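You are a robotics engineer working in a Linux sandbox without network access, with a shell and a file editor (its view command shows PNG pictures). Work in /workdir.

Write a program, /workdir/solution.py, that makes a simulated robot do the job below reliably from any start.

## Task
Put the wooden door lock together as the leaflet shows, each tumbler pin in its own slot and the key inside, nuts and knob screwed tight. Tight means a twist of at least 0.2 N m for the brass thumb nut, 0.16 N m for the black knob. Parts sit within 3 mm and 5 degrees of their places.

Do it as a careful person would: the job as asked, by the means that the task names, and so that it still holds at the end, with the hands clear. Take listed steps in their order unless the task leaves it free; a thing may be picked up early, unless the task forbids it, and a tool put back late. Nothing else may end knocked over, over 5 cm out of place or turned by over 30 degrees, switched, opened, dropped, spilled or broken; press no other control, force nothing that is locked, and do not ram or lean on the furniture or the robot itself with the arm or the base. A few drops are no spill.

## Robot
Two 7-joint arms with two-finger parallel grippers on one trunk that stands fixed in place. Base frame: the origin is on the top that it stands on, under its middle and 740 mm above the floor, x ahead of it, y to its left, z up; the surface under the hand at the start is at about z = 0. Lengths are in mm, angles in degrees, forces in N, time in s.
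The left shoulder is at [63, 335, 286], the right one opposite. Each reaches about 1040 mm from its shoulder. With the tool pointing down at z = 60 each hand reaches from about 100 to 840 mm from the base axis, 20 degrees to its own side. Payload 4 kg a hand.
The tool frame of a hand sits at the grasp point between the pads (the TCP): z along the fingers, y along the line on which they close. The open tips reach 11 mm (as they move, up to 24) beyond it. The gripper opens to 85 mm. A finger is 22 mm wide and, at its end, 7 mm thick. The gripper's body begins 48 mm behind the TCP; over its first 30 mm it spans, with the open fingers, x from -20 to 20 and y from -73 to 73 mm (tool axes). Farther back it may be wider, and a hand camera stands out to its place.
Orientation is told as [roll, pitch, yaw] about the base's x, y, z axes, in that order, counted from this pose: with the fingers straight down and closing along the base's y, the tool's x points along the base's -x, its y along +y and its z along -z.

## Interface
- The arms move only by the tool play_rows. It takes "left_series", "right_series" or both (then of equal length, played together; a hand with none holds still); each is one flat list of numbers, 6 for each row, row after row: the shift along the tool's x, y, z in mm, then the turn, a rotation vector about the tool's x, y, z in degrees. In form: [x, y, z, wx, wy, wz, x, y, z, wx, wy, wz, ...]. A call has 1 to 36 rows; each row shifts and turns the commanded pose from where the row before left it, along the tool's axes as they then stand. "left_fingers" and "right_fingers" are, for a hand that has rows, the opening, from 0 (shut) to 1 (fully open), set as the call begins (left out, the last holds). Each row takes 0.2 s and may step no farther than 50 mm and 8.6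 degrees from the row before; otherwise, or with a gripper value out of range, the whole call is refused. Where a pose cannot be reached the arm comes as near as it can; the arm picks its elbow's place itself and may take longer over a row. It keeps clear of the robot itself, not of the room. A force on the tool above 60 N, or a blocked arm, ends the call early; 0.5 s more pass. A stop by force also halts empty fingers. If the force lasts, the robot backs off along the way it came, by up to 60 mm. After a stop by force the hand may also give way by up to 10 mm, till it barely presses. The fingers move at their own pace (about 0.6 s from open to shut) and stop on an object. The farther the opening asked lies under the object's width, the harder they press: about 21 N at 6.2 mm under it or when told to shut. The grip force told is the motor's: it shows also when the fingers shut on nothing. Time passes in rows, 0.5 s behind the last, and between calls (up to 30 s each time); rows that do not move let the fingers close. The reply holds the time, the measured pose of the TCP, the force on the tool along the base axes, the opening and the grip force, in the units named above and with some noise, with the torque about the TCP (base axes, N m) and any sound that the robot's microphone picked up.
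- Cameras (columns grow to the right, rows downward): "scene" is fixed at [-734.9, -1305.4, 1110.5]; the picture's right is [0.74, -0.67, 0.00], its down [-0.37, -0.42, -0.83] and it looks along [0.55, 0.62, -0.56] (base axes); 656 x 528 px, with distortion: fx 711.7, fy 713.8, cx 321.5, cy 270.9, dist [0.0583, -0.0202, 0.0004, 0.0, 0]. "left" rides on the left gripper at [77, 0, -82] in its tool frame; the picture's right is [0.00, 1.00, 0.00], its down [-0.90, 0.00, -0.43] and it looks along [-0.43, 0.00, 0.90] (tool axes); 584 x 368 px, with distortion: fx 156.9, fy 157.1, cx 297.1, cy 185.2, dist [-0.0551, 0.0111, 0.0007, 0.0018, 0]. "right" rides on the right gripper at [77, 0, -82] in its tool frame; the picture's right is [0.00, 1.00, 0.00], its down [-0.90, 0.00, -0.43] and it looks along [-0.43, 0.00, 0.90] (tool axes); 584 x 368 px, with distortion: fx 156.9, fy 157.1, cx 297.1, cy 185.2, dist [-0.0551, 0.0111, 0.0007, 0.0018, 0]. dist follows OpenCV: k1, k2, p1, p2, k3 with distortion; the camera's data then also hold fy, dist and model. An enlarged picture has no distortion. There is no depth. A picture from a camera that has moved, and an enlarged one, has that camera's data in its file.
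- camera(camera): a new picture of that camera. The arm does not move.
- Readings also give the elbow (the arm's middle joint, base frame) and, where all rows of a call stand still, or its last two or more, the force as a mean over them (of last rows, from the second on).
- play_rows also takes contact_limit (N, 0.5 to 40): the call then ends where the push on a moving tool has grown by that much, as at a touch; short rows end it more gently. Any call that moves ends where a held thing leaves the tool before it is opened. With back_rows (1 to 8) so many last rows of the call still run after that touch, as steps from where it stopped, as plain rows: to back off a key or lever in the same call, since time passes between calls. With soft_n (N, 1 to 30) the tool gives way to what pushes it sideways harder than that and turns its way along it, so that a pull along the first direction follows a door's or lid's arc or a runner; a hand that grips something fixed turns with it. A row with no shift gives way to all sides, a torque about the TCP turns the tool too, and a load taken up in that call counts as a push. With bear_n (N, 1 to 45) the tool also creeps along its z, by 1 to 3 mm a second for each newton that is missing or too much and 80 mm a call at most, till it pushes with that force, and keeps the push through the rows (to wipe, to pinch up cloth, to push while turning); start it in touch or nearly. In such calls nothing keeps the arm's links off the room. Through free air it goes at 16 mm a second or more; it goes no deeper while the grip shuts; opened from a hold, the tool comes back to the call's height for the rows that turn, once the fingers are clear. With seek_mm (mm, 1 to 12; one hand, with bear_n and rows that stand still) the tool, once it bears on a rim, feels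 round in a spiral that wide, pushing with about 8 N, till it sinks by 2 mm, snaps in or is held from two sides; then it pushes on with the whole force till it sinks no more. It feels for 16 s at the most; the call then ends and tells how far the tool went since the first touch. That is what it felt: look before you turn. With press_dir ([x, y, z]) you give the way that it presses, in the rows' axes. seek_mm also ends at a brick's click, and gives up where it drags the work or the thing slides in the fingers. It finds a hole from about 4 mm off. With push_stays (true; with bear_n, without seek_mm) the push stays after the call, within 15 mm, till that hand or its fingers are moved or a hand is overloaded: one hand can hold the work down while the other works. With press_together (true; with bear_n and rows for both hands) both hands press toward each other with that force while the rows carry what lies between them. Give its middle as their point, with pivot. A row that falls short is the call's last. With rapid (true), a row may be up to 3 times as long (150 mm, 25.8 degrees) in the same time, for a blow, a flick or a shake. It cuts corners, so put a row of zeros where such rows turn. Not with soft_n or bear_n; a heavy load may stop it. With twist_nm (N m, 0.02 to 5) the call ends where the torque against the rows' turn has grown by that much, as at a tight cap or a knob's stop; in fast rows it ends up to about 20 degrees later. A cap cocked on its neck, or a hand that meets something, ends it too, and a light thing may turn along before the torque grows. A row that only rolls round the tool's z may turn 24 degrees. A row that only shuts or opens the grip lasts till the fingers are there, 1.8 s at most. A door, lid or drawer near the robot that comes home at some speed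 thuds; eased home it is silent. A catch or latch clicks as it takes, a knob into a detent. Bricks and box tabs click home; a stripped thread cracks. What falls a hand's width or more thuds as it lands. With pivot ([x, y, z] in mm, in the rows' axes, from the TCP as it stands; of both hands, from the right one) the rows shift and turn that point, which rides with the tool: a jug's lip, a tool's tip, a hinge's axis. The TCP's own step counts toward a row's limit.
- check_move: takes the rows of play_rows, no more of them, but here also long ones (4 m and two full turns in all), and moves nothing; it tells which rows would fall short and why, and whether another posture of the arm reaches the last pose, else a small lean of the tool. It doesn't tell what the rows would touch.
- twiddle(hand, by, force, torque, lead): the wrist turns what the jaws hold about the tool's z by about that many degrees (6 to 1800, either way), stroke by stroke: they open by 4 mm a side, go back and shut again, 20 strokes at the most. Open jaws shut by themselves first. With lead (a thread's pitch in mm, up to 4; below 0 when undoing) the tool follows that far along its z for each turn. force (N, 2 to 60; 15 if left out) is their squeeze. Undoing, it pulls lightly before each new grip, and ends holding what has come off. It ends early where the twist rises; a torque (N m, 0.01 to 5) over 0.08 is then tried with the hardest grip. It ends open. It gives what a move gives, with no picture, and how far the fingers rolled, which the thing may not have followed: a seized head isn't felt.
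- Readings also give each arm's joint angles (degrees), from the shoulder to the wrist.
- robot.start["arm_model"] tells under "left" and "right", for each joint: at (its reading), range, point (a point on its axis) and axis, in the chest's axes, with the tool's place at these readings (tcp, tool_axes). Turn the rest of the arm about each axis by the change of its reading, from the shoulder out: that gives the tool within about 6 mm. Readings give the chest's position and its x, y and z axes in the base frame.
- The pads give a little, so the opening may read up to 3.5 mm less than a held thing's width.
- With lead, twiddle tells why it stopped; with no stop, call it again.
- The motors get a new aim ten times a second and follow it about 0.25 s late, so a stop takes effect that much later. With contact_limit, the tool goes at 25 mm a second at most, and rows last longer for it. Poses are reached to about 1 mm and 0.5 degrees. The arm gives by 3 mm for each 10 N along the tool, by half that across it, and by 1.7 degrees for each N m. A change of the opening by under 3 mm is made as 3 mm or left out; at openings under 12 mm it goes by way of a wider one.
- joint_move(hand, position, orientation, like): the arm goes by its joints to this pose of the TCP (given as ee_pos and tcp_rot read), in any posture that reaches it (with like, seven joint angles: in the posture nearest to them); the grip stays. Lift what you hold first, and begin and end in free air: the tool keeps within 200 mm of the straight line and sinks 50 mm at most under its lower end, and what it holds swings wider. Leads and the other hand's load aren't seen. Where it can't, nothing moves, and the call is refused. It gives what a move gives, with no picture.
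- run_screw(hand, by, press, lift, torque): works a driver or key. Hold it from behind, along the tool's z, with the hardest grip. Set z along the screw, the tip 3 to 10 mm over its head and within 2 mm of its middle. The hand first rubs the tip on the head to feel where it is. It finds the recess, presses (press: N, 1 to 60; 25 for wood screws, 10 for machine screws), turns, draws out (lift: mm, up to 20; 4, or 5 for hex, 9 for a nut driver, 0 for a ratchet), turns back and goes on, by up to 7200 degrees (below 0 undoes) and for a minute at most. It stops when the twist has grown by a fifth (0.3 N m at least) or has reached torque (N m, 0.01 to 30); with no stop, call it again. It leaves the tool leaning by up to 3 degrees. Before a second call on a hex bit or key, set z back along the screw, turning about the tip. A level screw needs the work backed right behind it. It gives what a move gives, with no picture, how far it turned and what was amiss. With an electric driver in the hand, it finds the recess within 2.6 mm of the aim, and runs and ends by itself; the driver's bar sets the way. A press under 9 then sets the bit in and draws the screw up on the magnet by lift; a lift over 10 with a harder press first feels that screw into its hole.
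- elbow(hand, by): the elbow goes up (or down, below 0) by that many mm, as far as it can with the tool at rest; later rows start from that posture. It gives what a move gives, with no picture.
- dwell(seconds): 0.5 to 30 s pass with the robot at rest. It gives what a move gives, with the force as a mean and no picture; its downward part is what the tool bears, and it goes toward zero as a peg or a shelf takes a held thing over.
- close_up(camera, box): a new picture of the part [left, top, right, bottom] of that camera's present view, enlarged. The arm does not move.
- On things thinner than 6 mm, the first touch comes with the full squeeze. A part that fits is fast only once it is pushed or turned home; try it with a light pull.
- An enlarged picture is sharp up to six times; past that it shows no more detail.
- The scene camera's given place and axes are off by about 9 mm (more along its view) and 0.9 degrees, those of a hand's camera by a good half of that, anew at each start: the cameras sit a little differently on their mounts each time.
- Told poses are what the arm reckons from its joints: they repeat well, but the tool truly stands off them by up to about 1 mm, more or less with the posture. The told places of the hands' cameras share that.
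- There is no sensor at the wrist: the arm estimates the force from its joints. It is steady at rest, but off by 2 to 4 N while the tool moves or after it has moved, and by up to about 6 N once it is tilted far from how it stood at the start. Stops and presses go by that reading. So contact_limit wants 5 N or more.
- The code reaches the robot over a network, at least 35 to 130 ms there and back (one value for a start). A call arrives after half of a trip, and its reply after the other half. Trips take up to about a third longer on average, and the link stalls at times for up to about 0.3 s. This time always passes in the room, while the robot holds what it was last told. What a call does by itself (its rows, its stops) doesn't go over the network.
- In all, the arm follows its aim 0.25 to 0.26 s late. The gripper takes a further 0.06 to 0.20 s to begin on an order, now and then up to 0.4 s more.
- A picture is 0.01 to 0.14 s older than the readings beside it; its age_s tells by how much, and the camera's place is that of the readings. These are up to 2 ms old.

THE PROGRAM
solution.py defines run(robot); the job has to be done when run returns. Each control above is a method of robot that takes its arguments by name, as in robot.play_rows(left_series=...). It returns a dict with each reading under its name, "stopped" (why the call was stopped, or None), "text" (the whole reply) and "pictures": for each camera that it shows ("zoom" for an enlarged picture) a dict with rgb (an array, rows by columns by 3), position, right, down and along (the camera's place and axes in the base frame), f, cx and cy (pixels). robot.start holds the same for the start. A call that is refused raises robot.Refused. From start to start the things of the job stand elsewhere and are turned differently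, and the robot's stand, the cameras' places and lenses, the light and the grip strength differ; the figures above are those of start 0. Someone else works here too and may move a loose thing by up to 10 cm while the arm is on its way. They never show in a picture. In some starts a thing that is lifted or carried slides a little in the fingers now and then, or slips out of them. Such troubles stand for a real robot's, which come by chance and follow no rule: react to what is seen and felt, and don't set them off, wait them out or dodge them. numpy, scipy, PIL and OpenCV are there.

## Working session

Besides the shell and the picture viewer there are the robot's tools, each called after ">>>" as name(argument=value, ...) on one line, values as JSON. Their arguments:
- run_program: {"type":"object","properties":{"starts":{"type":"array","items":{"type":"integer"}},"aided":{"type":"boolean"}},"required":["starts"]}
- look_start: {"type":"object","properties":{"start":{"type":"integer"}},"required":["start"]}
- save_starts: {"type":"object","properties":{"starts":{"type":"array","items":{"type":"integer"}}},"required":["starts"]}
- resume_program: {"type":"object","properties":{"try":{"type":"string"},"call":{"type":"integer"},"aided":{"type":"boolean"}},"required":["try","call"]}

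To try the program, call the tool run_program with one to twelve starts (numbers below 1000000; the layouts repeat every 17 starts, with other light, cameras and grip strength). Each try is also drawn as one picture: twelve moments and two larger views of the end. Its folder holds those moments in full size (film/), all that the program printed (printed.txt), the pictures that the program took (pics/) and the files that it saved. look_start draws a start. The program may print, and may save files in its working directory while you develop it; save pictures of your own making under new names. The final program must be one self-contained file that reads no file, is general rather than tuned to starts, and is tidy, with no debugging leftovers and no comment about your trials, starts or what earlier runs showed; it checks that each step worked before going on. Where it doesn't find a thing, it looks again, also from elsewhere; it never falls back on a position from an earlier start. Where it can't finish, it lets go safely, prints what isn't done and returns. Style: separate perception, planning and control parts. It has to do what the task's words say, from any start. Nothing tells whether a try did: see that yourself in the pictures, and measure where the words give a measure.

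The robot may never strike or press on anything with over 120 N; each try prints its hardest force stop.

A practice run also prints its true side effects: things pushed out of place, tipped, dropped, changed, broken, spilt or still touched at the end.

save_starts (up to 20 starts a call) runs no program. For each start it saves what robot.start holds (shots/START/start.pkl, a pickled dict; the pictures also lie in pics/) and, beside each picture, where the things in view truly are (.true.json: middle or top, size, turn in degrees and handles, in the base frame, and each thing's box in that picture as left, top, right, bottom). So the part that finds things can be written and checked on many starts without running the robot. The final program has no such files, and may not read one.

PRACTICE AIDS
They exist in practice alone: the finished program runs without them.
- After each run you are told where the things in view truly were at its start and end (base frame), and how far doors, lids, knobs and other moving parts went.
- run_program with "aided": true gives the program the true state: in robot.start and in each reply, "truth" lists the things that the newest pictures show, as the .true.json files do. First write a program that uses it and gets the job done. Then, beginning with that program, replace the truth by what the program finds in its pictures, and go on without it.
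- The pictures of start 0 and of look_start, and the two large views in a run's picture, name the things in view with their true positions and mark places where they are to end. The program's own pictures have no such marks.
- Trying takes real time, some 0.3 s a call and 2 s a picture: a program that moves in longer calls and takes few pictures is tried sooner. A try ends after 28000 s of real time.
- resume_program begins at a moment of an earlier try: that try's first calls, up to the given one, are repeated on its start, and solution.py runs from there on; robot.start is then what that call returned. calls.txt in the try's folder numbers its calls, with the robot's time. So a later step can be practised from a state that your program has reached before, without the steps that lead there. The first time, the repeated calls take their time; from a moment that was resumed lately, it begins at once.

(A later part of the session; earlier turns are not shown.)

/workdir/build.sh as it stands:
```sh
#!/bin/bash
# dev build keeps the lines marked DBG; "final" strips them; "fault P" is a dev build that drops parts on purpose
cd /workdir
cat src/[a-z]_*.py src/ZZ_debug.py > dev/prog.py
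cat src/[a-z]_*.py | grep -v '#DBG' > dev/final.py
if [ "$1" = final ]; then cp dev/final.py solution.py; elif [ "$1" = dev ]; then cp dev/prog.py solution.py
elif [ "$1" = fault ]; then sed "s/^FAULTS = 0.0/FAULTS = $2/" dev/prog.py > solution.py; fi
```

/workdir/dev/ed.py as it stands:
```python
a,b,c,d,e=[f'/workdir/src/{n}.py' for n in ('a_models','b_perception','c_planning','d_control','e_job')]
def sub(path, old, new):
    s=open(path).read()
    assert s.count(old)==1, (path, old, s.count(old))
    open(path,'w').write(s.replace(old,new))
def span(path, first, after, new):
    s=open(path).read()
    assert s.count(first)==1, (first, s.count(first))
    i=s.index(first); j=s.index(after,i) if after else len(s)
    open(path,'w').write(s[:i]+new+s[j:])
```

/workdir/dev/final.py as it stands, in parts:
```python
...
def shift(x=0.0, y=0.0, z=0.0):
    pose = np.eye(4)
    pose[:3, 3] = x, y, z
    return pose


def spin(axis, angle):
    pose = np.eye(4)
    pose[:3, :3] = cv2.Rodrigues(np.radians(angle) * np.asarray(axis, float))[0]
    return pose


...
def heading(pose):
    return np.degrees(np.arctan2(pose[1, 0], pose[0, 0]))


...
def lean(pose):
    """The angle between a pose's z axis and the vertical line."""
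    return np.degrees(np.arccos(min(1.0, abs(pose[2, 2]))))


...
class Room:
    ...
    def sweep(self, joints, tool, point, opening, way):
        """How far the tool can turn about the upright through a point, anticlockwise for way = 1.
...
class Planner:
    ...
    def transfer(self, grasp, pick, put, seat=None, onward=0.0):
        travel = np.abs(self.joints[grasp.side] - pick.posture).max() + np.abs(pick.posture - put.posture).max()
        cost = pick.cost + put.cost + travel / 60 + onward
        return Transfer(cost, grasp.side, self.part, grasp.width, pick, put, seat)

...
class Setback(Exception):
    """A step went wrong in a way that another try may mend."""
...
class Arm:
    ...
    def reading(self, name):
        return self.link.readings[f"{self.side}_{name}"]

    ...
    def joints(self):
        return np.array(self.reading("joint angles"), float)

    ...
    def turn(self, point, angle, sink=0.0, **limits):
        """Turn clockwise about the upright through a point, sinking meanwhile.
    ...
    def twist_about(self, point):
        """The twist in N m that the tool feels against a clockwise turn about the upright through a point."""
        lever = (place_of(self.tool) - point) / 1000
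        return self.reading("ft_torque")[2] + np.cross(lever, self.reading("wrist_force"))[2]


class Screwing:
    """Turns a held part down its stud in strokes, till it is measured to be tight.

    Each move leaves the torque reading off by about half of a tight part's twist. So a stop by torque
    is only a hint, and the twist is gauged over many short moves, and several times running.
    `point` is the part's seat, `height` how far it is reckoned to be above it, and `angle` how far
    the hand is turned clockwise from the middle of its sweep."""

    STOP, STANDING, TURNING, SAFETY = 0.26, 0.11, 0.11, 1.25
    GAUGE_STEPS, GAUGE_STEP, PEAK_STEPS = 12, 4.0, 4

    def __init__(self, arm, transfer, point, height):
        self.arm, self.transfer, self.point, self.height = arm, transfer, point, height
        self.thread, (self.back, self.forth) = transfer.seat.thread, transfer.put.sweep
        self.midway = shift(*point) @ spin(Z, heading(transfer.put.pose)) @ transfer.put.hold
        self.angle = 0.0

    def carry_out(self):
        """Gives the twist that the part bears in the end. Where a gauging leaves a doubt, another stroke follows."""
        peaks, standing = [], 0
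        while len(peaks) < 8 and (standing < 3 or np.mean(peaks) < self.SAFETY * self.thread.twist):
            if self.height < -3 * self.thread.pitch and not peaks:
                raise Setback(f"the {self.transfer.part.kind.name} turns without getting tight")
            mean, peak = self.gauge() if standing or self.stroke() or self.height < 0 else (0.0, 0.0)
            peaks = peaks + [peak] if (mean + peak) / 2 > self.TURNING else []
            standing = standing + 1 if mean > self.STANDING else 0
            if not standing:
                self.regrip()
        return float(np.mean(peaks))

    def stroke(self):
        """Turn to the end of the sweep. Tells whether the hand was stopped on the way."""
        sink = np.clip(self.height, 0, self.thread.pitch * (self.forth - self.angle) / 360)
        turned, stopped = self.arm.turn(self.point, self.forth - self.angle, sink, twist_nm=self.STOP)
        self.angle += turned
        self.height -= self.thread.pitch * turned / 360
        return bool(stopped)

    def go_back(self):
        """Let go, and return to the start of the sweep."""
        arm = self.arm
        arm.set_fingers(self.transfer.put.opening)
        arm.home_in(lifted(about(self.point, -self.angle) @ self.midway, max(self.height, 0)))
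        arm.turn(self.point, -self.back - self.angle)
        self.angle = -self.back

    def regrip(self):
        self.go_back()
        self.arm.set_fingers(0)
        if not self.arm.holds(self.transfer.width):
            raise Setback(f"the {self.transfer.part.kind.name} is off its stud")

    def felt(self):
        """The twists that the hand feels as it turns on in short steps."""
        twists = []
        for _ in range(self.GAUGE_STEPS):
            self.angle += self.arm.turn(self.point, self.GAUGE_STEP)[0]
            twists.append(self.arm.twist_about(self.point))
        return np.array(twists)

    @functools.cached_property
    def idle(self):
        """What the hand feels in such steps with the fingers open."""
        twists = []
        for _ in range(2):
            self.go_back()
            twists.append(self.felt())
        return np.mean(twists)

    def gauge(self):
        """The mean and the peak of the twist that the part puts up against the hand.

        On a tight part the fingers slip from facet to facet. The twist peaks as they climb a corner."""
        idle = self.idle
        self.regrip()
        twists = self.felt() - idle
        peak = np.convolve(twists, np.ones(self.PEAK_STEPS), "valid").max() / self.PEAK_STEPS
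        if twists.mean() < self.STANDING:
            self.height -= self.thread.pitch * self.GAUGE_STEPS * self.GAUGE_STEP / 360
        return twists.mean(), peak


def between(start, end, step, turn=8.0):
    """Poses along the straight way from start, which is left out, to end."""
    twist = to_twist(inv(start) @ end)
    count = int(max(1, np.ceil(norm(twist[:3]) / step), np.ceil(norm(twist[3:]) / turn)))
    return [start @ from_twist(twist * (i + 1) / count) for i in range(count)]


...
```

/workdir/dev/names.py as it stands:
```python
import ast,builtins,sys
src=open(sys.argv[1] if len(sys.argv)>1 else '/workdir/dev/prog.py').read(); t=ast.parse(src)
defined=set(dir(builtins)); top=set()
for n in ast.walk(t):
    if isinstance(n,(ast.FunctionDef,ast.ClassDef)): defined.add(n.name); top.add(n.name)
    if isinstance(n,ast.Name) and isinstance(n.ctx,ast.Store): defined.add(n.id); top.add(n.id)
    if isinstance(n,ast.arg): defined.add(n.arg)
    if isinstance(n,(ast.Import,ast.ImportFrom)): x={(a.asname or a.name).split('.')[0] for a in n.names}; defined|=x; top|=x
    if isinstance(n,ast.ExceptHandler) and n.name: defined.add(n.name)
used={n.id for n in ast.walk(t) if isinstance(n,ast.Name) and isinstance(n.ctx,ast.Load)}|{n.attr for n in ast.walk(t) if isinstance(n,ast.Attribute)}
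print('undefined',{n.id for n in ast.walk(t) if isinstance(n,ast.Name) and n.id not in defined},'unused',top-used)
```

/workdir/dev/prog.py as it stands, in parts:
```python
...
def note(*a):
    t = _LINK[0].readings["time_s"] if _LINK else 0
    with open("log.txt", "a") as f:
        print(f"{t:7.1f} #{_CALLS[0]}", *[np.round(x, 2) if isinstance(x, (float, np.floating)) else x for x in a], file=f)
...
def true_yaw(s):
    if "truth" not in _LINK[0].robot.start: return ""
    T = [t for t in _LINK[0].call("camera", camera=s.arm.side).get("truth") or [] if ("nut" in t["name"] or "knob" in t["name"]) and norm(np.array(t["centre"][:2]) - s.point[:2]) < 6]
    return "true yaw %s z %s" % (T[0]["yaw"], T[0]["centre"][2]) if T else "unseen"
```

```bash
cd /workdir/dev && cp -r ../src src_044 && cat > e13b.py <<'EOF'
from ed import *
span(d,'class Screwing:','''    def stroke(self):''','''class Screwing:
    """Turns a held part down its stud in strokes, till it stands still and is measured to be tight.

    Each move leaves the torque reading off by about half of a tight part's twist. So a stop by torque
    is only a hint, and the twist is gauged over many short moves, and several times running.
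    `point` is the part's seat, `height` how far it is reckoned to be above it, and `angle` how far
    the hand is turned clockwise from the middle of its sweep."""

    STOP, FIRM, SAFETY, PRISED = 0.26, 0.18, 1.25, 0.2
    GAUGE_STEPS, GAUGE_STEP, PEAK_STEPS = 12, 4.0, 4

    def __init__(self, arm, transfer, point, height):
        self.arm, self.transfer, self.point, self.height = arm, transfer, point, height
        self.thread, (self.back, self.forth) = transfer.seat.thread, transfer.put.sweep
        self.midway = shift(*point) @ spin(Z, heading(transfer.put.pose)) @ transfer.put.hold
        self.angle = 0.0

    def carry_out(self):
        """Gives the twist that the part bears in the end."""
        twists = []
        while len(twists) < 6 and (len(twists) < 3 or np.mean(twists) < self.SAFETY * self.thread.twist):
            if self.height < -3 * self.thread.pitch:
                raise Setback(f"the {self.transfer.part.kind.name} turns without getting tight")
            if twists or self.stroke() or self.height < 0:
                twist = self.gauge()
                twists = [] if twist is None else twists + [twist]
            if not twists:
                self.regrip()
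        return float(np.mean(twists))

''')
span(d,'''    def felt(self):''','''

def between(''','''    def felt(self):
        """The twists that the hand feels as it turns on in short steps, and the fingers' openings meanwhile."""
        readings = []
        for _ in range(self.GAUGE_STEPS):
            self.angle += self.arm.turn(self.point, self.GAUGE_STEP)[0]
            readings.append((self.arm.twist_about(self.point), self.arm.opening))
        note("   widths", np.array(readings)[:, 1], self.arm.joints.round())  #DBG
        note("   felt", np.array(readings)[:, 0], self.arm.reading("gripper_force"), lean(self.arm.aim))  #DBG
        return np.transpose(readings)

    @functools.cached_property
    def idle(self):
        """The twist that the hand feels in such steps with the fingers open."""
        twists = []
        for _ in range(2):
            self.go_back()
            twists.append(self.felt()[0])
        return np.mean(twists)

    def gauge(self):
        """The twist that the part bears without turning, or None if it turns on.

        On a tight part the fingers slip from facet to facet. Each corner prises them apart, and the twist peaks."""
        idle = self.idle
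        self.regrip()
        twists, openings = self.felt()
        peak = np.convolve(twists - idle, np.ones(self.PEAK_STEPS), "valid").max() / self.PEAK_STEPS
        note("GAUGE %.3f" % (twists.mean() - idle), self.transfer.part.kind.name, self.height, true_yaw(self), "peak %.3f" % peak)  #DBG
        if (openings - np.minimum.accumulate(openings)).max() > self.PRISED or twists.mean() - idle > self.FIRM:
            return peak
        self.height -= self.thread.pitch * self.GAUGE_STEPS * self.GAUGE_STEP / 360
        return None
''')
EOF
python e13b.py && cd .. && ./build.sh dev && python dev/names.py dev/final.py && awk 'length>120' dev/final.py | head
```

```text
undefined set() unused {'_', 'run'}
```

>>> run_program(starts=[128,129,130,131,132,133,134,135,136,137,138,139])

```text
start 128: the program ran to its end; ended at 1782 s after 1251 calls; force stops 0; side effects: none; picture: runs/045_start128/film.png
truly, at the start (base frame, mm): notched sliding bar middle [360.0, 271.0, 18.0], turned -1.0 degrees; red tumbler pin middle [167.0, 54.0, 12.0], turned -117.0 degrees; cream tumbler pin middle [475.0, 355.0, 12.0], turned 94.0 degrees; black tumbler pin middle [241.0, 347.0, 12.0], turned -71.0 degrees; yellow tumbler pin middle [331.0, 192.0, 12.0], turned 107.0 degrees; toothed wooden key middle [403.0, 48.0, 6.0], turned -170.0 degrees; lock front board middle [302.0, -462.0, 15.0], turned 73.0 degrees; brass thumb nut middle [575.0, -429.0, 7.0], turned -132.0 degrees; brass thumb nut middle [496.0, -275.0, 7.0], turned 27.0 degrees; brass thumb nut middle [470.0, -73.0, 7.0], turned -99.0 degrees; brass thumb nut middle [494.0, -175.0, 7.0], turned 33.0 degrees; black knob middle [323.0, 409.0, 16.0], turned -80.0 degrees; lock leaflet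 middle [641.0, -85.0, 133.0], turned -89.0 degrees
truly, at the end (base frame, mm): notched sliding bar middle [315.0, -154.0, 42.0], turned -90.0 degrees; red tumbler pin middle [359.0, -95.0, 36.0], turned -90.0 degrees; cream tumbler pin middle [359.0, -125.0, 36.0], turned -91.0 degrees; black tumbler pin middle [361.0, -155.0, 36.0], turned -91.0 degrees; yellow tumbler pin middle [360.0, -185.0, 36.0], turned -90.0 degrees; toothed wooden key middle [357.0, -91.0, 42.0], turned -90.0 degrees; lock front board middle [346.0, -140.0, 64.0], turned -90.0 degrees; brass thumb nut middle [404.0, -228.0, 69.0], turned -116.0 degrees; brass thumb nut middle [286.0, -52.0, 69.0], turned 19.0 degrees; brass thumb nut middle [286.0, -228.0, 69.0], turned -176.0 degrees; brass thumb nut middle [404.0, -52.0, 69.0], turned 40.0 degrees; black knob middle [314.0, -284.0, 64.0], turned -156.0 degrees; louvre slat middle [320.0, -760.0, 30.0], turned 76.0 degrees
The nut is tight: 0.33 N m.
The nut is tight: 0.35 N m.
The nut is tight: 0.28 N m.
The nut is tight: 0.25 N m.
The knob is tight: 0.30 N m.
The lock is together.

start 129: the program ran to its end; ended at 1753 s after 1186 calls; force stops 0; side effects: none; picture: runs/045_start129/film.png
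truly, at the start (base frame, mm): notched sliding bar middle [484.0, 288.0, 18.0], turned -5.0 degrees; red tumbler pin middle [155.0, 214.0, 12.0], turned 167.0 degrees; cream tumbler pin middle [518.0, 450.0, 12.0], turned 124.0 degrees; black tumbler pin middle [192.0, 333.0, 12.0], turned -108.0 degrees; yellow tumbler pin middle [336.0, 410.0, 12.0], turned -156.0 degrees; toothed wooden key middle [302.0, 97.0, 6.0], turned 16.0 degrees; lock front board middle [237.0, -427.0, 15.0], turned -103.0 degrees; brass thumb nut middle [498.0, -124.0, 7.0], turned 142.0 degrees; brass thumb nut middle [507.0, -279.0, 7.0], turned 156.0 degrees; brass thumb nut middle [428.0, -457.0, 7.0], turned -42.0 degrees; brass thumb nut middle [642.0, -410.0, 7.0], turned -123.0 degrees; black knob middle [482.0, 51.0, 16.0], turned 31.0 degrees; lock leaflet middle [654.0, -131.0, 133.0], turned -86.0 degrees
truly, at the end (base frame, mm): notched sliding bar middle [315.0, -155.0, 42.0], turned -90.0 degrees; red tumbler pin middle [359.0, -95.0, 36.0], turned -90.0 degrees; cream tumbler pin middle [360.0, -125.0, 36.0], turned -90.0 degrees; black tumbler pin middle [359.0, -155.0, 36.0], turned -90.0 degrees; yellow tumbler pin middle [360.0, -185.0, 36.0], turned -90.0 degrees; toothed wooden key middle [357.0, -92.0, 42.0], turned -90.0 degrees; lock front board middle [345.0, -140.0, 64.0], turned -90.0 degrees; brass thumb nut middle [404.0, -52.0, 68.0], turned 125.0 degrees; brass thumb nut middle [404.0, -228.0, 68.0], turned 143.0 degrees; brass thumb nut middle [286.0, -228.0, 68.0], turned -25.0 degrees; brass thumb nut middle [286.0, -52.0, 68.0], turned -78.0 degrees; black knob middle [314.0, -285.0, 64.0], turned 1.0 degrees; louvre slat middle [320.0, -760.0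, 30.0], turned 76.0 degrees
The nut is tight: 0.54 N m.
The nut is tight: 0.55 N m.
The nut is tight: 0.45 N m.
Trying again: the nut has been moved.
The nut is tight: 0.52 N m.
The knob is tight: 0.40 N m.
The lock is together.

start 130: the program ran to its end; ended at 1857 s after 1222 calls; force stops 0; side effects: none; picture: runs/045_start130/film.png
truly, at the start (base frame, mm): notched sliding bar middle [419.0, 335.0, 18.0], turned -13.0 degrees; red tumbler pin middle [218.0, -156.0, 12.0], turned -153.0 degrees; cream tumbler pin middle [386.0, 101.0, 12.0], turned -67.0 degrees; black tumbler pin middle [131.0, 201.0, 12.0], turned 126.0 degrees; yellow tumbler pin middle [506.0, 110.0, 12.0], turned 18.0 degrees; toothed wooden key middle [518.0, -124.0, 6.0], turned -89.0 degrees; lock front board middle [294.0, -569.0, 15.0], turned 124.0 degrees; brass thumb nut middle [196.0, -269.0, 7.0], turned -143.0 degrees; brass thumb nut middle [500.0, -345.0, 7.0], turned -16.0 degrees; brass thumb nut middle [459.0, -510.0, 7.0], turned 25.0 degrees; brass thumb nut middle [650.0, -470.0, 7.0], turned 167.0 degrees; black knob middle [218.0, 102.0, 16.0], turned 177.0 degrees; lock leaflet middle [670.0, -166.0, 133.0], turned -93.0 degrees; cover bead middle [345.0, -731.0, 6.0], turned 0.0 degrees; cover bead middle [345.0, -795.0, 6.0], turned 0.0 degrees
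truly, at the end (base frame, mm): notched sliding bar middle [315.0, -255.0, 42.0], turned -90.0 degrees; red tumbler pin middle [359.0, -195.0, 36.0], turned -90.0 degrees; cream tumbler pin middle [359.0, -225.0, 36.0], turned -90.0 degrees; black tumbler pin middle [360.0, -255.0, 36.0], turned -90.0 degrees; yellow tumbler pin middle [359.0, -285.0, 36.0], turned -90.0 degrees; toothed wooden key middle [358.0, -192.0, 42.0], turned -90.0 degrees; lock front board middle [346.0, -240.0, 64.0], turned -90.0 degrees; brass thumb nut middle [286.0, -152.0, 68.0], turned -153.0 degrees; brass thumb nut middle [404.0, -152.0, 69.0], turned -10.0 degrees; brass thumb nut middle [286.0, -328.0, 68.0], turned 43.0 degrees; brass thumb nut middle [404.0, -328.0, 68.0], turned 154.0 degrees; black knob middle [314.0, -385.0, 64.0], turned 87.0 degrees
Trying again: the left arm was stopped: stopped (left hand): the held thing left the tool; the commanded pose is now the measured one.
Trying again: the left hand has lost what it held.
Trying again: the red pin has been moved.
The nut is tight: 0.49 N m.
Trying again: the right arm was stopped: stopped (right hand): the held thing left the tool; the commanded pose is now the measured one.
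The nut is tight: 0.50 N m.
The nut is tight: 0.45 N m.
The nut is tight: 0.32 N m.
The knob is tight: 0.40 N m.
The lock is together.

start 131: the program ran to its end; ended at 1708 s after 1143 calls; force stops 0; side effects: none; picture: runs/045_start131/film.png
truly, at the start (base frame, mm): notched sliding bar middle [418.0, 392.0, 18.0], turned -166.0 degrees; red tumbler pin middle [408.0, 205.0, 12.0], turned -101.0 degrees; cream tumbler pin middle [218.0, 13.0, 12.0], turned -49.0 degrees; black tumbler pin middle [208.0, 250.0, 12.0], turned -28.0 degrees; yellow tumbler pin middle [470.0, -58.0, 12.0], turned -4.0 degrees; toothed wooden key middle [385.0, 99.0, 6.0], turned -4.0 degrees; lock front board middle [279.0, -448.0, 15.0], turned -69.0 degrees; brass thumb nut middle [534.0, -24.0, 7.0], turned 7.0 degrees; brass thumb nut middle [528.0, -138.0, 7.0], turned -69.0 degrees; brass thumb nut middle [516.0, -318.0, 7.0], turned -25.0 degrees; brass thumb nut middle [159.0, -228.0, 7.0], turned -78.0 degrees; black knob middle [610.0, 221.0, 16.0], turned -106.0 degrees; lock leaflet middle [679.0, -141.0, 133.0], turned -91.0 degrees
truly, at the end (base frame, mm): notched sliding bar middle [315.0, -155.0, 42.0], turned -90.0 degrees; red tumbler pin middle [361.0, -95.0, 36.0], turned -90.0 degrees; cream tumbler pin middle [360.0, -125.0, 36.0], turned -90.0 degrees; black tumbler pin middle [359.0, -155.0, 36.0], turned -90.0 degrees; yellow tumbler pin middle [360.0, -185.0, 36.0], turned -90.0 degrees; toothed wooden key middle [357.0, -91.0, 42.0], turned -90.0 degrees; lock front board middle [346.0, -141.0, 64.0], turned 90.0 degrees; brass thumb nut middle [286.0, -228.0, 68.0], turned -48.0 degrees; brass thumb nut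 middle [404.0, -52.0, 69.0], turned -68.0 degrees; brass thumb nut middle [404.0, -228.0, 68.0], turned -34.0 degrees; brass thumb nut middle [286.0, -52.0, 68.0], turned -88.0 degrees; black knob middle [314.0, -285.0, 64.0], turned -167.0 degrees; louvre slat middle [320.0, -760.0, 30.0], turned 76.0 degrees
The nut is tight: 0.45 N m.
The nut is tight: 0.42 N m.
The nut is tight: 0.43 N m.
The nut is tight: 0.37 N m.
The knob is tight: 0.41 N m.
The lock is together.

start 132: the program ran to its end; ended at 1912 s after 1248 calls; force stops 0; side effects: none; picture: runs/045_start132/film.png
truly, at the start (base frame, mm): notched sliding bar middle [393.0, 312.0, 18.0], turned -3.0 degrees; red tumbler pin middle [480.0, 97.0, 12.0], turned -120.0 degrees; cream tumbler pin middle [233.0, 173.0, 12.0], turned -108.0 degrees; black tumbler pin middle [219.0, 45.0, 12.0], turned -54.0 degrees; yellow tumbler pin middle [422.0, 404.0, 12.0], turned 36.0 degrees; toothed wooden key middle [389.0, 17.0, 6.0], turned 4.0 degrees; lock front board middle [482.0, -523.0, 15.0], turned -20.0 degrees; brass thumb nut middle [488.0, -280.0, 7.0], turned -88.0 degrees; brass thumb nut middle [478.0, -177.0, 7.0], turned -43.0 degrees; brass thumb nut middle [209.0, -406.0, 7.0], turned -38.0 degrees; brass thumb nut middle [480.0, -354.0, 7.0], turned 39.0 degrees; black knob middle [476.0, 234.0, 16.0], turned -91.0 degrees; cover bead middle [345.0, -681.0, 6.0], turned 0.0 degrees; lock leaflet middle [665.0, -114.0, 133.0], turned -93.0 degrees; cover bead middle [345.0, -745.0, 6.0], turned 0.0 degrees; corner peg middle [472.0, -819.0, 35.0], turned -90.0 degrees
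truly, at the end (base frame, mm): notched sliding bar middle [315.0, -205.0, 42.0], turned -90.0 degrees; red tumbler pin middle [360.0, -145.0, 36.0], turned -89.0 degrees; cream tumbler pin middle [360.0, -175.0, 36.0], turned -89.0 degrees; black tumbler pin middle [360.0, -205.0, 36.0], turned -89.0 degrees; yellow tumbler pin middle [359.0, -235.0, 36.0], turned -90.0 degrees; toothed wooden key middle [357.0, -141.0, 42.0], turned -90.0 degrees; lock front board middle [346.0, -190.0, 64.0], turned 90.0 degrees; brass thumb nut middle [286.0, -278.0, 68.0], turned -121.0 degrees; brass thumb nut middle [404.0, -102.0, 69.0], turned -54.0 degrees; brass thumb nut middle [286.0, -102.0, 68.0], turned -19.0 degrees; brass thumb nut middle [404.0, -278.0, 68.0], turned 24.0 degrees; black knob middle [314.0, -335.0, 64.0], turned -149.0 degrees
The nut is tight: 0.48 N m.
The nut is tight: 0.42 N m.
The nut is tight: 0.46 N m.
The nut is tight: 0.37 N m.
The knob is tight: 0.40 N m.
The lock is together.

start 133: the program ran to its end; ended at 2262 s after 1478 calls; force stops 0; side effects: none; picture: runs/045_start133/film.png
truly, at the start (base frame, mm): notched sliding bar middle [492.0, 299.0, 18.0], turned 26.0 degrees; red tumbler pin middle [416.0, 160.0, 12.0], turned -20.0 degrees; cream tumbler pin middle [421.0, 436.0, 12.0], turned 118.0 degrees; black tumbler pin middle [195.0, -84.0, 12.0], turned 31.0 degrees; yellow tumbler pin middle [180.0, 247.0, 12.0], turned 138.0 degrees; toothed wooden key middle [365.0, 70.0, 6.0], turned -2.0 degrees; lock front board middle [243.0, -417.0, 15.0], turned 110.0 degrees; brass thumb nut middle [481.0, -156.0, 7.0], turned -147.0 degrees; brass thumb nut middle [454.0, -289.0, 7.0], turned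 37.0 degrees; brass thumb nut middle [562.0, -463.0, 7.0], turned 169.0 degrees; brass thumb nut middle [647.0, -376.0, 7.0], turned -1.0 degrees; black knob middle [220.0, 362.0, 16.0], turned -60.0 degrees; lock leaflet middle [628.0, -98.0, 133.0], turned -94.0 degrees; cover bead middle [345.0, -631.0, 6.0], turned 0.0 degrees; cover bead middle [345.0, -695.0, 6.0], turned 0.0 degrees; corner peg middle [472.0, -769.0, 35.0], turned -90.0 degrees
truly, at the end (base frame, mm): notched sliding bar middle [315.0, -157.0, 42.0], turned -90.0 degrees; red tumbler pin middle [359.0, -95.0, 36.0], turned -89.0 degrees; cream tumbler pin middle [360.0, -125.0, 36.0], turned -89.0 degrees; toothed wooden key middle [357.0, -92.0, 42.0], turned -90.0 degrees; lock front board middle [345.0, -140.0, 64.0], turned 90.0 degrees; brass thumb nut middle [404.0, -52.0, 69.0], turned -141.0 degrees; brass thumb nut middle [286.0, -228.0, 69.0], turned 48.0 degrees; brass thumb nut middle [404.0, -228.0, 69.0], turned 175.0 degrees; brass thumb nut middle [286.0, -52.0, 69.0], turned 94.0 degrees; black knob middle [314.0, -287.0, 64.0], turned 32.0 degrees; louvre slat middle [320.0, -760.0, 30.0], turned 76.0 degrees
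Trying again: the left arm was stopped: stopped (left hand): the held thing left the tool; the commanded pose is now the measured one.
Trying again: the left arm finds no clear way.
Trying again: the left arm finds no clear way.
Trying again: the left arm finds no clear way.
Trying again: the left arm was stopped: stopped in row 5 (left hand): the held thing left the tool; the commanded pose is now the measured one.
The nut is tight: 0.27 N m.
The nut is tight: 0.38 N m.
The nut is tight: 0.39 N m.
Trying again: the right arm was stopped: stopped (right hand): the held thing left the tool; the commanded pose is now the measured one.
Trying again: the left arm was stopped: stopped (left hand): the held thing left the tool; the commanded pose is now the measured one.
The nut is tight: 0.30 N m.
The knob is tight: 0.25 N m.
The lock is together.

start 134: the program ran to its end; ended at 1749 s after 1143 calls; force stops 0; side effects: none; picture: runs/045_start134/film.png
truly, at the start (base frame, mm): notched sliding bar middle [274.0, 706.0, 18.0], turned -88.0 degrees; red tumbler pin middle [564.0, 598.0, 12.0], turned 176.0 degrees; cream tumbler pin middle [180.0, 613.0, 12.0], turned -9.0 degrees; black tumbler pin middle [362.0, 817.0, 12.0], turned -27.0 degrees; yellow tumbler pin middle [452.0, 856.0, 12.0], turned -137.0 degrees; toothed wooden key middle [386.0, 486.0, 6.0], turned 167.0 degrees; lock front board middle [186.0, 0.0, 15.0], turned -118.0 degrees; brass thumb nut middle [480.0, 312.0, 7.0], turned 110.0 degrees; brass thumb nut middle [484.0, 176.0, 7.0], turned 54.0 degrees; brass thumb nut middle [479.0, 18.0, 7.0], turned 120.0 degrees; brass thumb nut middle [515.0, -48.0, 7.0], turned -134.0 degrees; black knob middle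 [413.0, 694.0, 16.0], turned 115.0 degrees; lock leaflet middle [656.0, 318.0, 133.0], turned -88.0 degrees; cover bead middle [345.0, -231.0, 6.0], turned 0.0 degrees; cover bead middle [345.0, -295.0, 6.0], turned 0.0 degrees
truly, at the end (base frame, mm): notched sliding bar middle [315.0, 246.0, 42.0], turned -90.0 degrees; red tumbler pin middle [359.0, 305.0, 36.0], turned -91.0 degrees; cream tumbler pin middle [360.0, 275.0, 36.0], turned -90.0 degrees; black tumbler pin middle [361.0, 245.0, 36.0], turned -90.0 degrees; yellow tumbler pin middle [360.0, 215.0, 36.0], turned -90.0 degrees; toothed wooden key middle [357.0, 309.0, 42.0], turned -90.0 degrees; lock front board middle [345.0, 260.0, 64.0], turned -90.0 degrees; brass thumb nut middle [404.0, 348.0, 69.0], turned 100.0 degrees; brass thumb nut middle [404.0, 172.0, 69.0], turned 47.0 degrees; brass thumb nut middle [286.0, 172.0, 69.0], turned 110.0 degrees; brass thumb nut middle [286.0, 348.0, 69.0], turned -108.0 degrees; black knob middle [314.0, 116.0, 64.0], turned 25.0 degrees; louvre slat middle [320.0, -360.0, 30.0], turned 76.0 degrees; louvre slat middle [320.0, -390.0, 30.0], turned 76.0 degrees; louvre slat middle [320.0, -420.0, 30.0], turned 76.0 degrees; louvre slat middle [320.0, -450.0, 30.0], turned 76.0 degrees
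The nut is tight: 0.33 N m.
The nut is tight: 0.36 N m.
The nut is tight: 0.34 N m.
The nut is tight: 0.35 N m.
The knob is tight: 0.31 N m.
The lock is together.

start 135: the program ran to its end; ended at 1764 s after 1243 calls; force stops 0; side effects: none; picture: runs/045_start135/film.png
truly, at the start (base frame, mm): notched sliding bar middle [428.0, 344.0, 18.0], turned -14.0 degrees; red tumbler pin middle [388.0, 188.0, 12.0], turned 132.0 degrees; cream tumbler pin middle [273.0, 191.0, 12.0], turned -88.0 degrees; black tumbler pin middle [189.0, 354.0, 12.0], turned -143.0 degrees; yellow tumbler pin middle [204.0, 120.0, 12.0], turned -14.0 degrees; toothed wooden key middle [364.0, 57.0, 6.0], turned -1.0 degrees; lock front board middle [222.0, -434.0, 15.0], turned 73.0 degrees; brass thumb nut middle [546.0, -389.0, 7.0], turned -87.0 degrees; brass thumb nut middle [486.0, -149.0, 7.0], turned -160.0 degrees; brass thumb nut middle [473.0, -232.0, 7.0], turned 10.0 degrees; brass thumb nut middle [443.0, -280.0, 7.0], turned 180.0 degrees; black knob middle [472.0, 129.0, 16.0], turned -54.0 degrees; lock leaflet middle [631.0, -89.0, 133.0], turned -91.0 degrees
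truly, at the end (base frame, mm): notched sliding bar middle [265.0, -155.0, 42.0], turned -90.0 degrees; red tumbler pin middle [309.0, -95.0, 36.0], turned -90.0 degrees; cream tumbler pin middle [310.0, -125.0, 36.0], turned -90.0 degrees; black tumbler pin middle [309.0, -155.0, 36.0], turned -90.0 degrees; yellow tumbler pin middle [310.0, -185.0, 36.0], turned -90.0 degrees; toothed wooden key middle [307.0, -91.0, 42.0], turned -90.0 degrees; lock front board middle [295.0, -140.0, 64.0], turned 90.0 degrees; brass thumb nut middle [236.0, -52.0, 68.0], turned -94.0 degrees; brass thumb nut middle [354.0, -52.0, 69.0], turned -172.0 degrees; brass thumb nut middle [236.0, -228.0, 68.0], turned -27.0 degrees; brass thumb nut middle [354.0, -228.0, 68.0], turned 169.0 degrees; black knob middle [264.0, -285.0, 64.0], turned -109.0 degrees; louvre slat middle [270.0, -760.0, 30.0], turned 76.0 degrees; cover bead middle [295.0, -631.0, 6.0], turned 0.0 degrees; louvre slat middle [270.0, -790.0, 30.0], turned 76.0 degrees; cover bead middle [295.0, -695.0, 6.0], turned 0.0 degrees
The nut is tight: 0.38 N m.
The nut is tight: 0.37 N m.
The nut is tight: 0.40 N m.
Trying again: the right arm was stopped: stopped (right hand): the held thing left the tool; the commanded pose is now the measured one.
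The nut is tight: 0.35 N m.
The knob is tight: 0.40 N m.
The lock is together.

start 136: the program ran to its end; ended at 1654 s after 1062 calls; force stops 0; side effects: none; picture: runs/045_start136/film.png
truly, at the start (base frame, mm): notched sliding bar middle [447.0, 275.0, 18.0], turned 3.0 degrees; red tumbler pin middle [469.0, 53.0, 12.0], turned -162.0 degrees; cream tumbler pin middle [180.0, 76.0, 12.0], turned 168.0 degrees; black tumbler pin middle [366.0, 193.0, 12.0], turned 105.0 degrees; yellow tumbler pin middle [500.0, -41.0, 12.0], turned -51.0 degrees; toothed wooden key middle [295.0, -24.0, 6.0], turned 4.0 degrees; lock front board middle [216.0, -513.0, 15.0], turned -59.0 degrees; brass thumb nut middle [489.0, -383.0, 7.0], turned -28.0 degrees; brass thumb nut middle [498.0, -466.0, 7.0], turned -67.0 degrees; brass thumb nut middle [498.0, -239.0, 7.0], turned -20.0 degrees; brass thumb nut middle [185.0, -256.0, 7.0], turned 135.0 degrees; black knob middle [207.0, 239.0, 16.0], turned 56.0 degrees; lock leaflet middle [678.0, -223.0, 133.0], turned -89.0 degrees
truly, at the end (base frame, mm): notched sliding bar middle [315.0, -255.0, 42.0], turned -90.0 degrees; red tumbler pin middle [361.0, -195.0, 36.0], turned -90.0 degrees; cream tumbler pin middle [359.0, -225.0, 36.0], turned -90.0 degrees; black tumbler pin middle [359.0, -255.0, 36.0], turned -90.0 degrees; yellow tumbler pin middle [360.0, -285.0, 36.0], turned -90.0 degrees; toothed wooden key middle [357.0, -191.0, 42.0], turned -90.0 degrees; lock front board middle [346.0, -240.0, 64.0], turned 90.0 degrees; brass thumb nut middle [286.0, -328.0, 69.0], turned -37.0 degrees; brass thumb nut middle [404.0, -328.0, 69.0], turned -76.0 degrees; brass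 thumb nut middle [404.0, -152.0, 69.0], turned -14.0 degrees; brass thumb nut middle [286.0, -152.0, 69.0], turned 124.0 degrees; black knob middle [314.0, -385.0, 64.0], turned -35.0 degrees
The nut is tight: 0.33 N m.
The nut is tight: 0.34 N m.
The nut is tight: 0.31 N m.
The nut is tight: 0.30 N m.
The knob is tight: 0.26 N m.
The lock is together.

start 137: the program ran to its end; ended at 1962 s after 1308 calls; force stops 0; side effects: none; picture: runs/045_start137/film.png
truly, at the start (base frame, mm): notched sliding bar middle [162.0, 78.0, 18.0], turned 94.0 degrees; red tumbler pin middle [263.0, 105.0, 12.0], turned -95.0 degrees; black tumbler pin middle [444.0, 145.0, 12.0], turned 14.0 degrees; yellow tumbler pin middle [249.0, 154.0, 12.0], turned -114.0 degrees; toothed wooden key middle [359.0, 53.0, 6.0], turned -90.0 degrees; lock front board middle [933.0, -72.0, 15.0], turned 115.0 degrees; brass thumb nut middle [676.0, 152.0, 7.0], turned -80.0 degrees; brass thumb nut middle [527.0, 135.0, 7.0], turned -27.0 degrees; brass thumb nut middle [729.0, -200.0, 7.0], turned -138.0 degrees; brass thumb nut middle [782.0, -106.0, 7.0], turned 98.0 degrees; black knob middle [72.0, 122.0, 16.0], turned -59.0 degrees; lock leaflet middle [481.0, 313.0, 133.0], turned 1.0 degrees
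truly, at the end (base frame, mm): notched sliding bar middle [603.0, -35.0, 42.0], turned 0.0 degrees; red tumbler pin middle [545.0, 11.0, 36.0], turned 0.0 degrees; black tumbler pin middle [605.0, 9.0, 36.0], turned 0.0 degrees; yellow tumbler pin middle [635.0, 10.0, 36.0], turned 0.0 degrees; toothed wooden key middle [541.0, 7.0, 42.0], turned 0.0 degrees; lock front board middle [590.0, -5.0, 64.0], turned -180.0 degrees; brass thumb nut middle [678.0, 54.0, 68.0], turned -127.0 degrees; brass thumb nut middle [502.0, 54.0, 68.0], turned -46.0 degrees; brass thumb nut middle [678.0, -64.0, 68.0], turned -154.0 degrees; brass thumb nut middle [502.0, -64.0, 68.0], turned 84.0 degrees; black knob middle [733.0, -35.0, 64.0], turned -113.0 degrees; lock leaflet middle [481.0, 313.0, 133.0], turned 1.0 degrees
Trying again: the left arm was stopped: stopped (left hand): the held thing left the tool; the commanded pose is now the measured one.
Trying again: the yellow pin has been moved.
The nut is tight: 0.47 N m.
The nut is tight: 0.53 N m.
The nut is tight: 0.50 N m.
The nut is tight: 0.39 N m.
Trying again: the right arm was stopped: stopped (right hand): the held thing left the tool; the commanded pose is now the measured one.
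The knob is tight: 0.46 N m.
The knob is tight: 0.44 N m.
The lock is together.

start 138: the program ran to its end; ended at 1650 s after 1047 calls; force stops 0; side effects: none; picture: runs/045_start138/film.png
truly, at the start (base frame, mm): notched sliding bar middle [314.0, 310.0, 18.0], turned 9.0 degrees; red tumbler pin middle [149.0, 159.0, 12.0], turned -31.0 degrees; cream tumbler pin middle [620.0, 153.0, 12.0], turned -77.0 degrees; black tumbler pin middle [488.0, 154.0, 12.0], turned 78.0 degrees; yellow tumbler pin middle [490.0, 404.0, 12.0], turned 32.0 degrees; toothed wooden key middle [274.0, 70.0, 6.0], turned -4.0 degrees; lock front board middle [336.0, -428.0, 15.0], turned -82.0 degrees; brass thumb nut middle [470.0, 41.0, 7.0], turned -116.0 degrees; brass thumb nut middle [520.0, -258.0, 7.0], turned -102.0 degrees; brass thumb nut middle [492.0, -34.0, 7.0], turned 32.0 degrees; brass thumb nut middle [557.0, -438.0, 7.0], turned 117.0 degrees; black knob middle [420.0, 209.0, 16.0], turned 146.0 degrees; lock leaflet middle [659.0, -113.0, 133.0], turned -90.0 degrees
truly, at the end (base frame, mm): notched sliding bar middle [315.0, -155.0, 42.0], turned -90.0 degrees; cream tumbler pin middle [360.0, -125.0, 36.0], turned -90.0 degrees; black tumbler pin middle [360.0, -155.0, 36.0], turned -90.0 degrees; yellow tumbler pin middle [359.0, -185.0, 36.0], turned -90.0 degrees; toothed wooden key middle [357.0, -91.0, 42.0], turned -90.0 degrees; lock front board middle [346.0, -139.0, 64.0], turned 90.0 degrees; brass thumb nut middle [404.0, -52.0, 69.0], turned -137.0 degrees; brass thumb nut middle [286.0, -52.0, 69.0], turned -130.0 degrees; brass thumb nut middle [286.0, -228.0, 69.0], turned -23.0 degrees; brass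 thumb nut middle [404.0, -228.0, 69.0], turned 129.0 degrees; black knob middle [314.0, -285.0, 64.0], turned 105.0 degrees
The nut is tight: 0.33 N m.
The nut is tight: 0.28 N m.
The nut is tight: 0.31 N m.
The nut is tight: 0.30 N m.
The knob is tight: 0.26 N m.
The lock is together.

start 139: the program ran to its end; ended at 1913 s after 1204 calls; force stops 0; side effects: none; picture: runs/045_start139/film.png
truly, at the start (base frame, mm): notched sliding bar middle [427.0, 316.0, 18.0], turned -1.0 degrees; red tumbler pin middle [156.0, 236.0, 12.0], turned 22.0 degrees; cream tumbler pin middle [584.0, 196.0, 12.0], turned 136.0 degrees; black tumbler pin middle [409.0, 368.0, 12.0], turned 102.0 degrees; yellow tumbler pin middle [304.0, 167.0, 12.0], turned 57.0 degrees; toothed wooden key middle [251.0, 60.0, 6.0], turned -2.0 degrees; lock front board middle [388.0, -462.0, 15.0], turned -53.0 degrees; brass thumb nut middle [493.0, -201.0, 7.0], turned -48.0 degrees; brass thumb nut middle [222.0, -182.0, 7.0], turned 26.0 degrees; brass thumb nut middle [509.0, -145.0, 7.0], turned 81.0 degrees; brass thumb nut middle [559.0, -388.0, 7.0], turned -132.0 degrees; black knob middle [234.0, 347.0, 16.0], turned 136.0 degrees; lock leaflet middle [657.0, -104.0, 133.0], turned -91.0 degrees
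truly, at the end (base frame, mm): notched sliding bar middle [315.0, -156.0, 42.0], turned -90.0 degrees; red tumbler pin middle [359.0, -95.0, 36.0], turned -89.0 degrees; cream tumbler pin middle [359.0, -125.0, 36.0], turned -90.0 degrees; black tumbler pin middle [359.0, -155.0, 36.0], turned -90.0 degrees; yellow tumbler pin middle [360.0, -185.0, 36.0], turned -90.0 degrees; toothed wooden key middle [356.0, -91.0, 42.0], turned -90.0 degrees; lock front board middle [345.0, -140.0, 64.0], turned 90.0 degrees; brass thumb nut middle [286.0, -228.0, 68.0], turned -101.0 degrees; brass thumb nut middle [286.0, -52.0, 68.0], turned -43.0 degrees; brass thumb nut middle [404.0, -52.0, 69.0], turned 67.0 degrees; brass thumb nut middle [404.0, -228.0, 68.0], turned -133.0 degrees; black knob middle [314.0, -286.0, 64.0], turned 131.0 degrees
Trying again: the left arm was stopped: stopped in row 5 (left hand): the held thing left the tool; the commanded pose is now the measured one.
The nut is tight: 0.44 N m.
The nut is tight: 0.38 N m.
The nut is tight: 0.38 N m.
The nut is tight: 0.41 N m.
Trying again: the right arm was stopped: stopped in row 5 (right hand): the held thing left the tool; the commanded pose is now the measured one.
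Trying again: the right arm was stopped: stopped (right hand): the held thing left the tool; the commanded pose is now the measured one.
The knob is tight: 0.32 N m.
The lock is together.
```

```bash
cd /workdir && ls runs | tail -15 && grep -l "blocked" runs/045_*/log.txt; wc -l src/*.py; cat build.sh
```

```text
044_start125
044_start126
044_start127
045_start128
045_start129
045_start130
045_start131
045_start132
045_start133
045_start134
045_start135
045_start136
045_start137
045_start138
045_start139
    93 src/ZZ_debug.py
   404 src/a_models.py
   683 src/b_perception.py
   531 src/c_planning.py
   264 src/d_control.py
   676 src/e_job.py
  2651 total
#!/bin/bash
# dev build keeps the lines marked DBG; "final" strips them; "fault P" is a dev build that drops parts on purpose
cd /workdir
cat src/[a-z]_*.py src/ZZ_debug.py > dev/prog.py
cat src/[a-z]_*.py | grep -v '#DBG' > dev/final.py
if [ "$1" = final ]; then cp dev/final.py solution.py; elif [ "$1" = dev ]; then cp dev/prog.py solution.py
elif [ "$1" = fault ]; then sed "s/^FAULTS = 0.0/FAULTS = $2/" dev/prog.py > solution.py; fi
```

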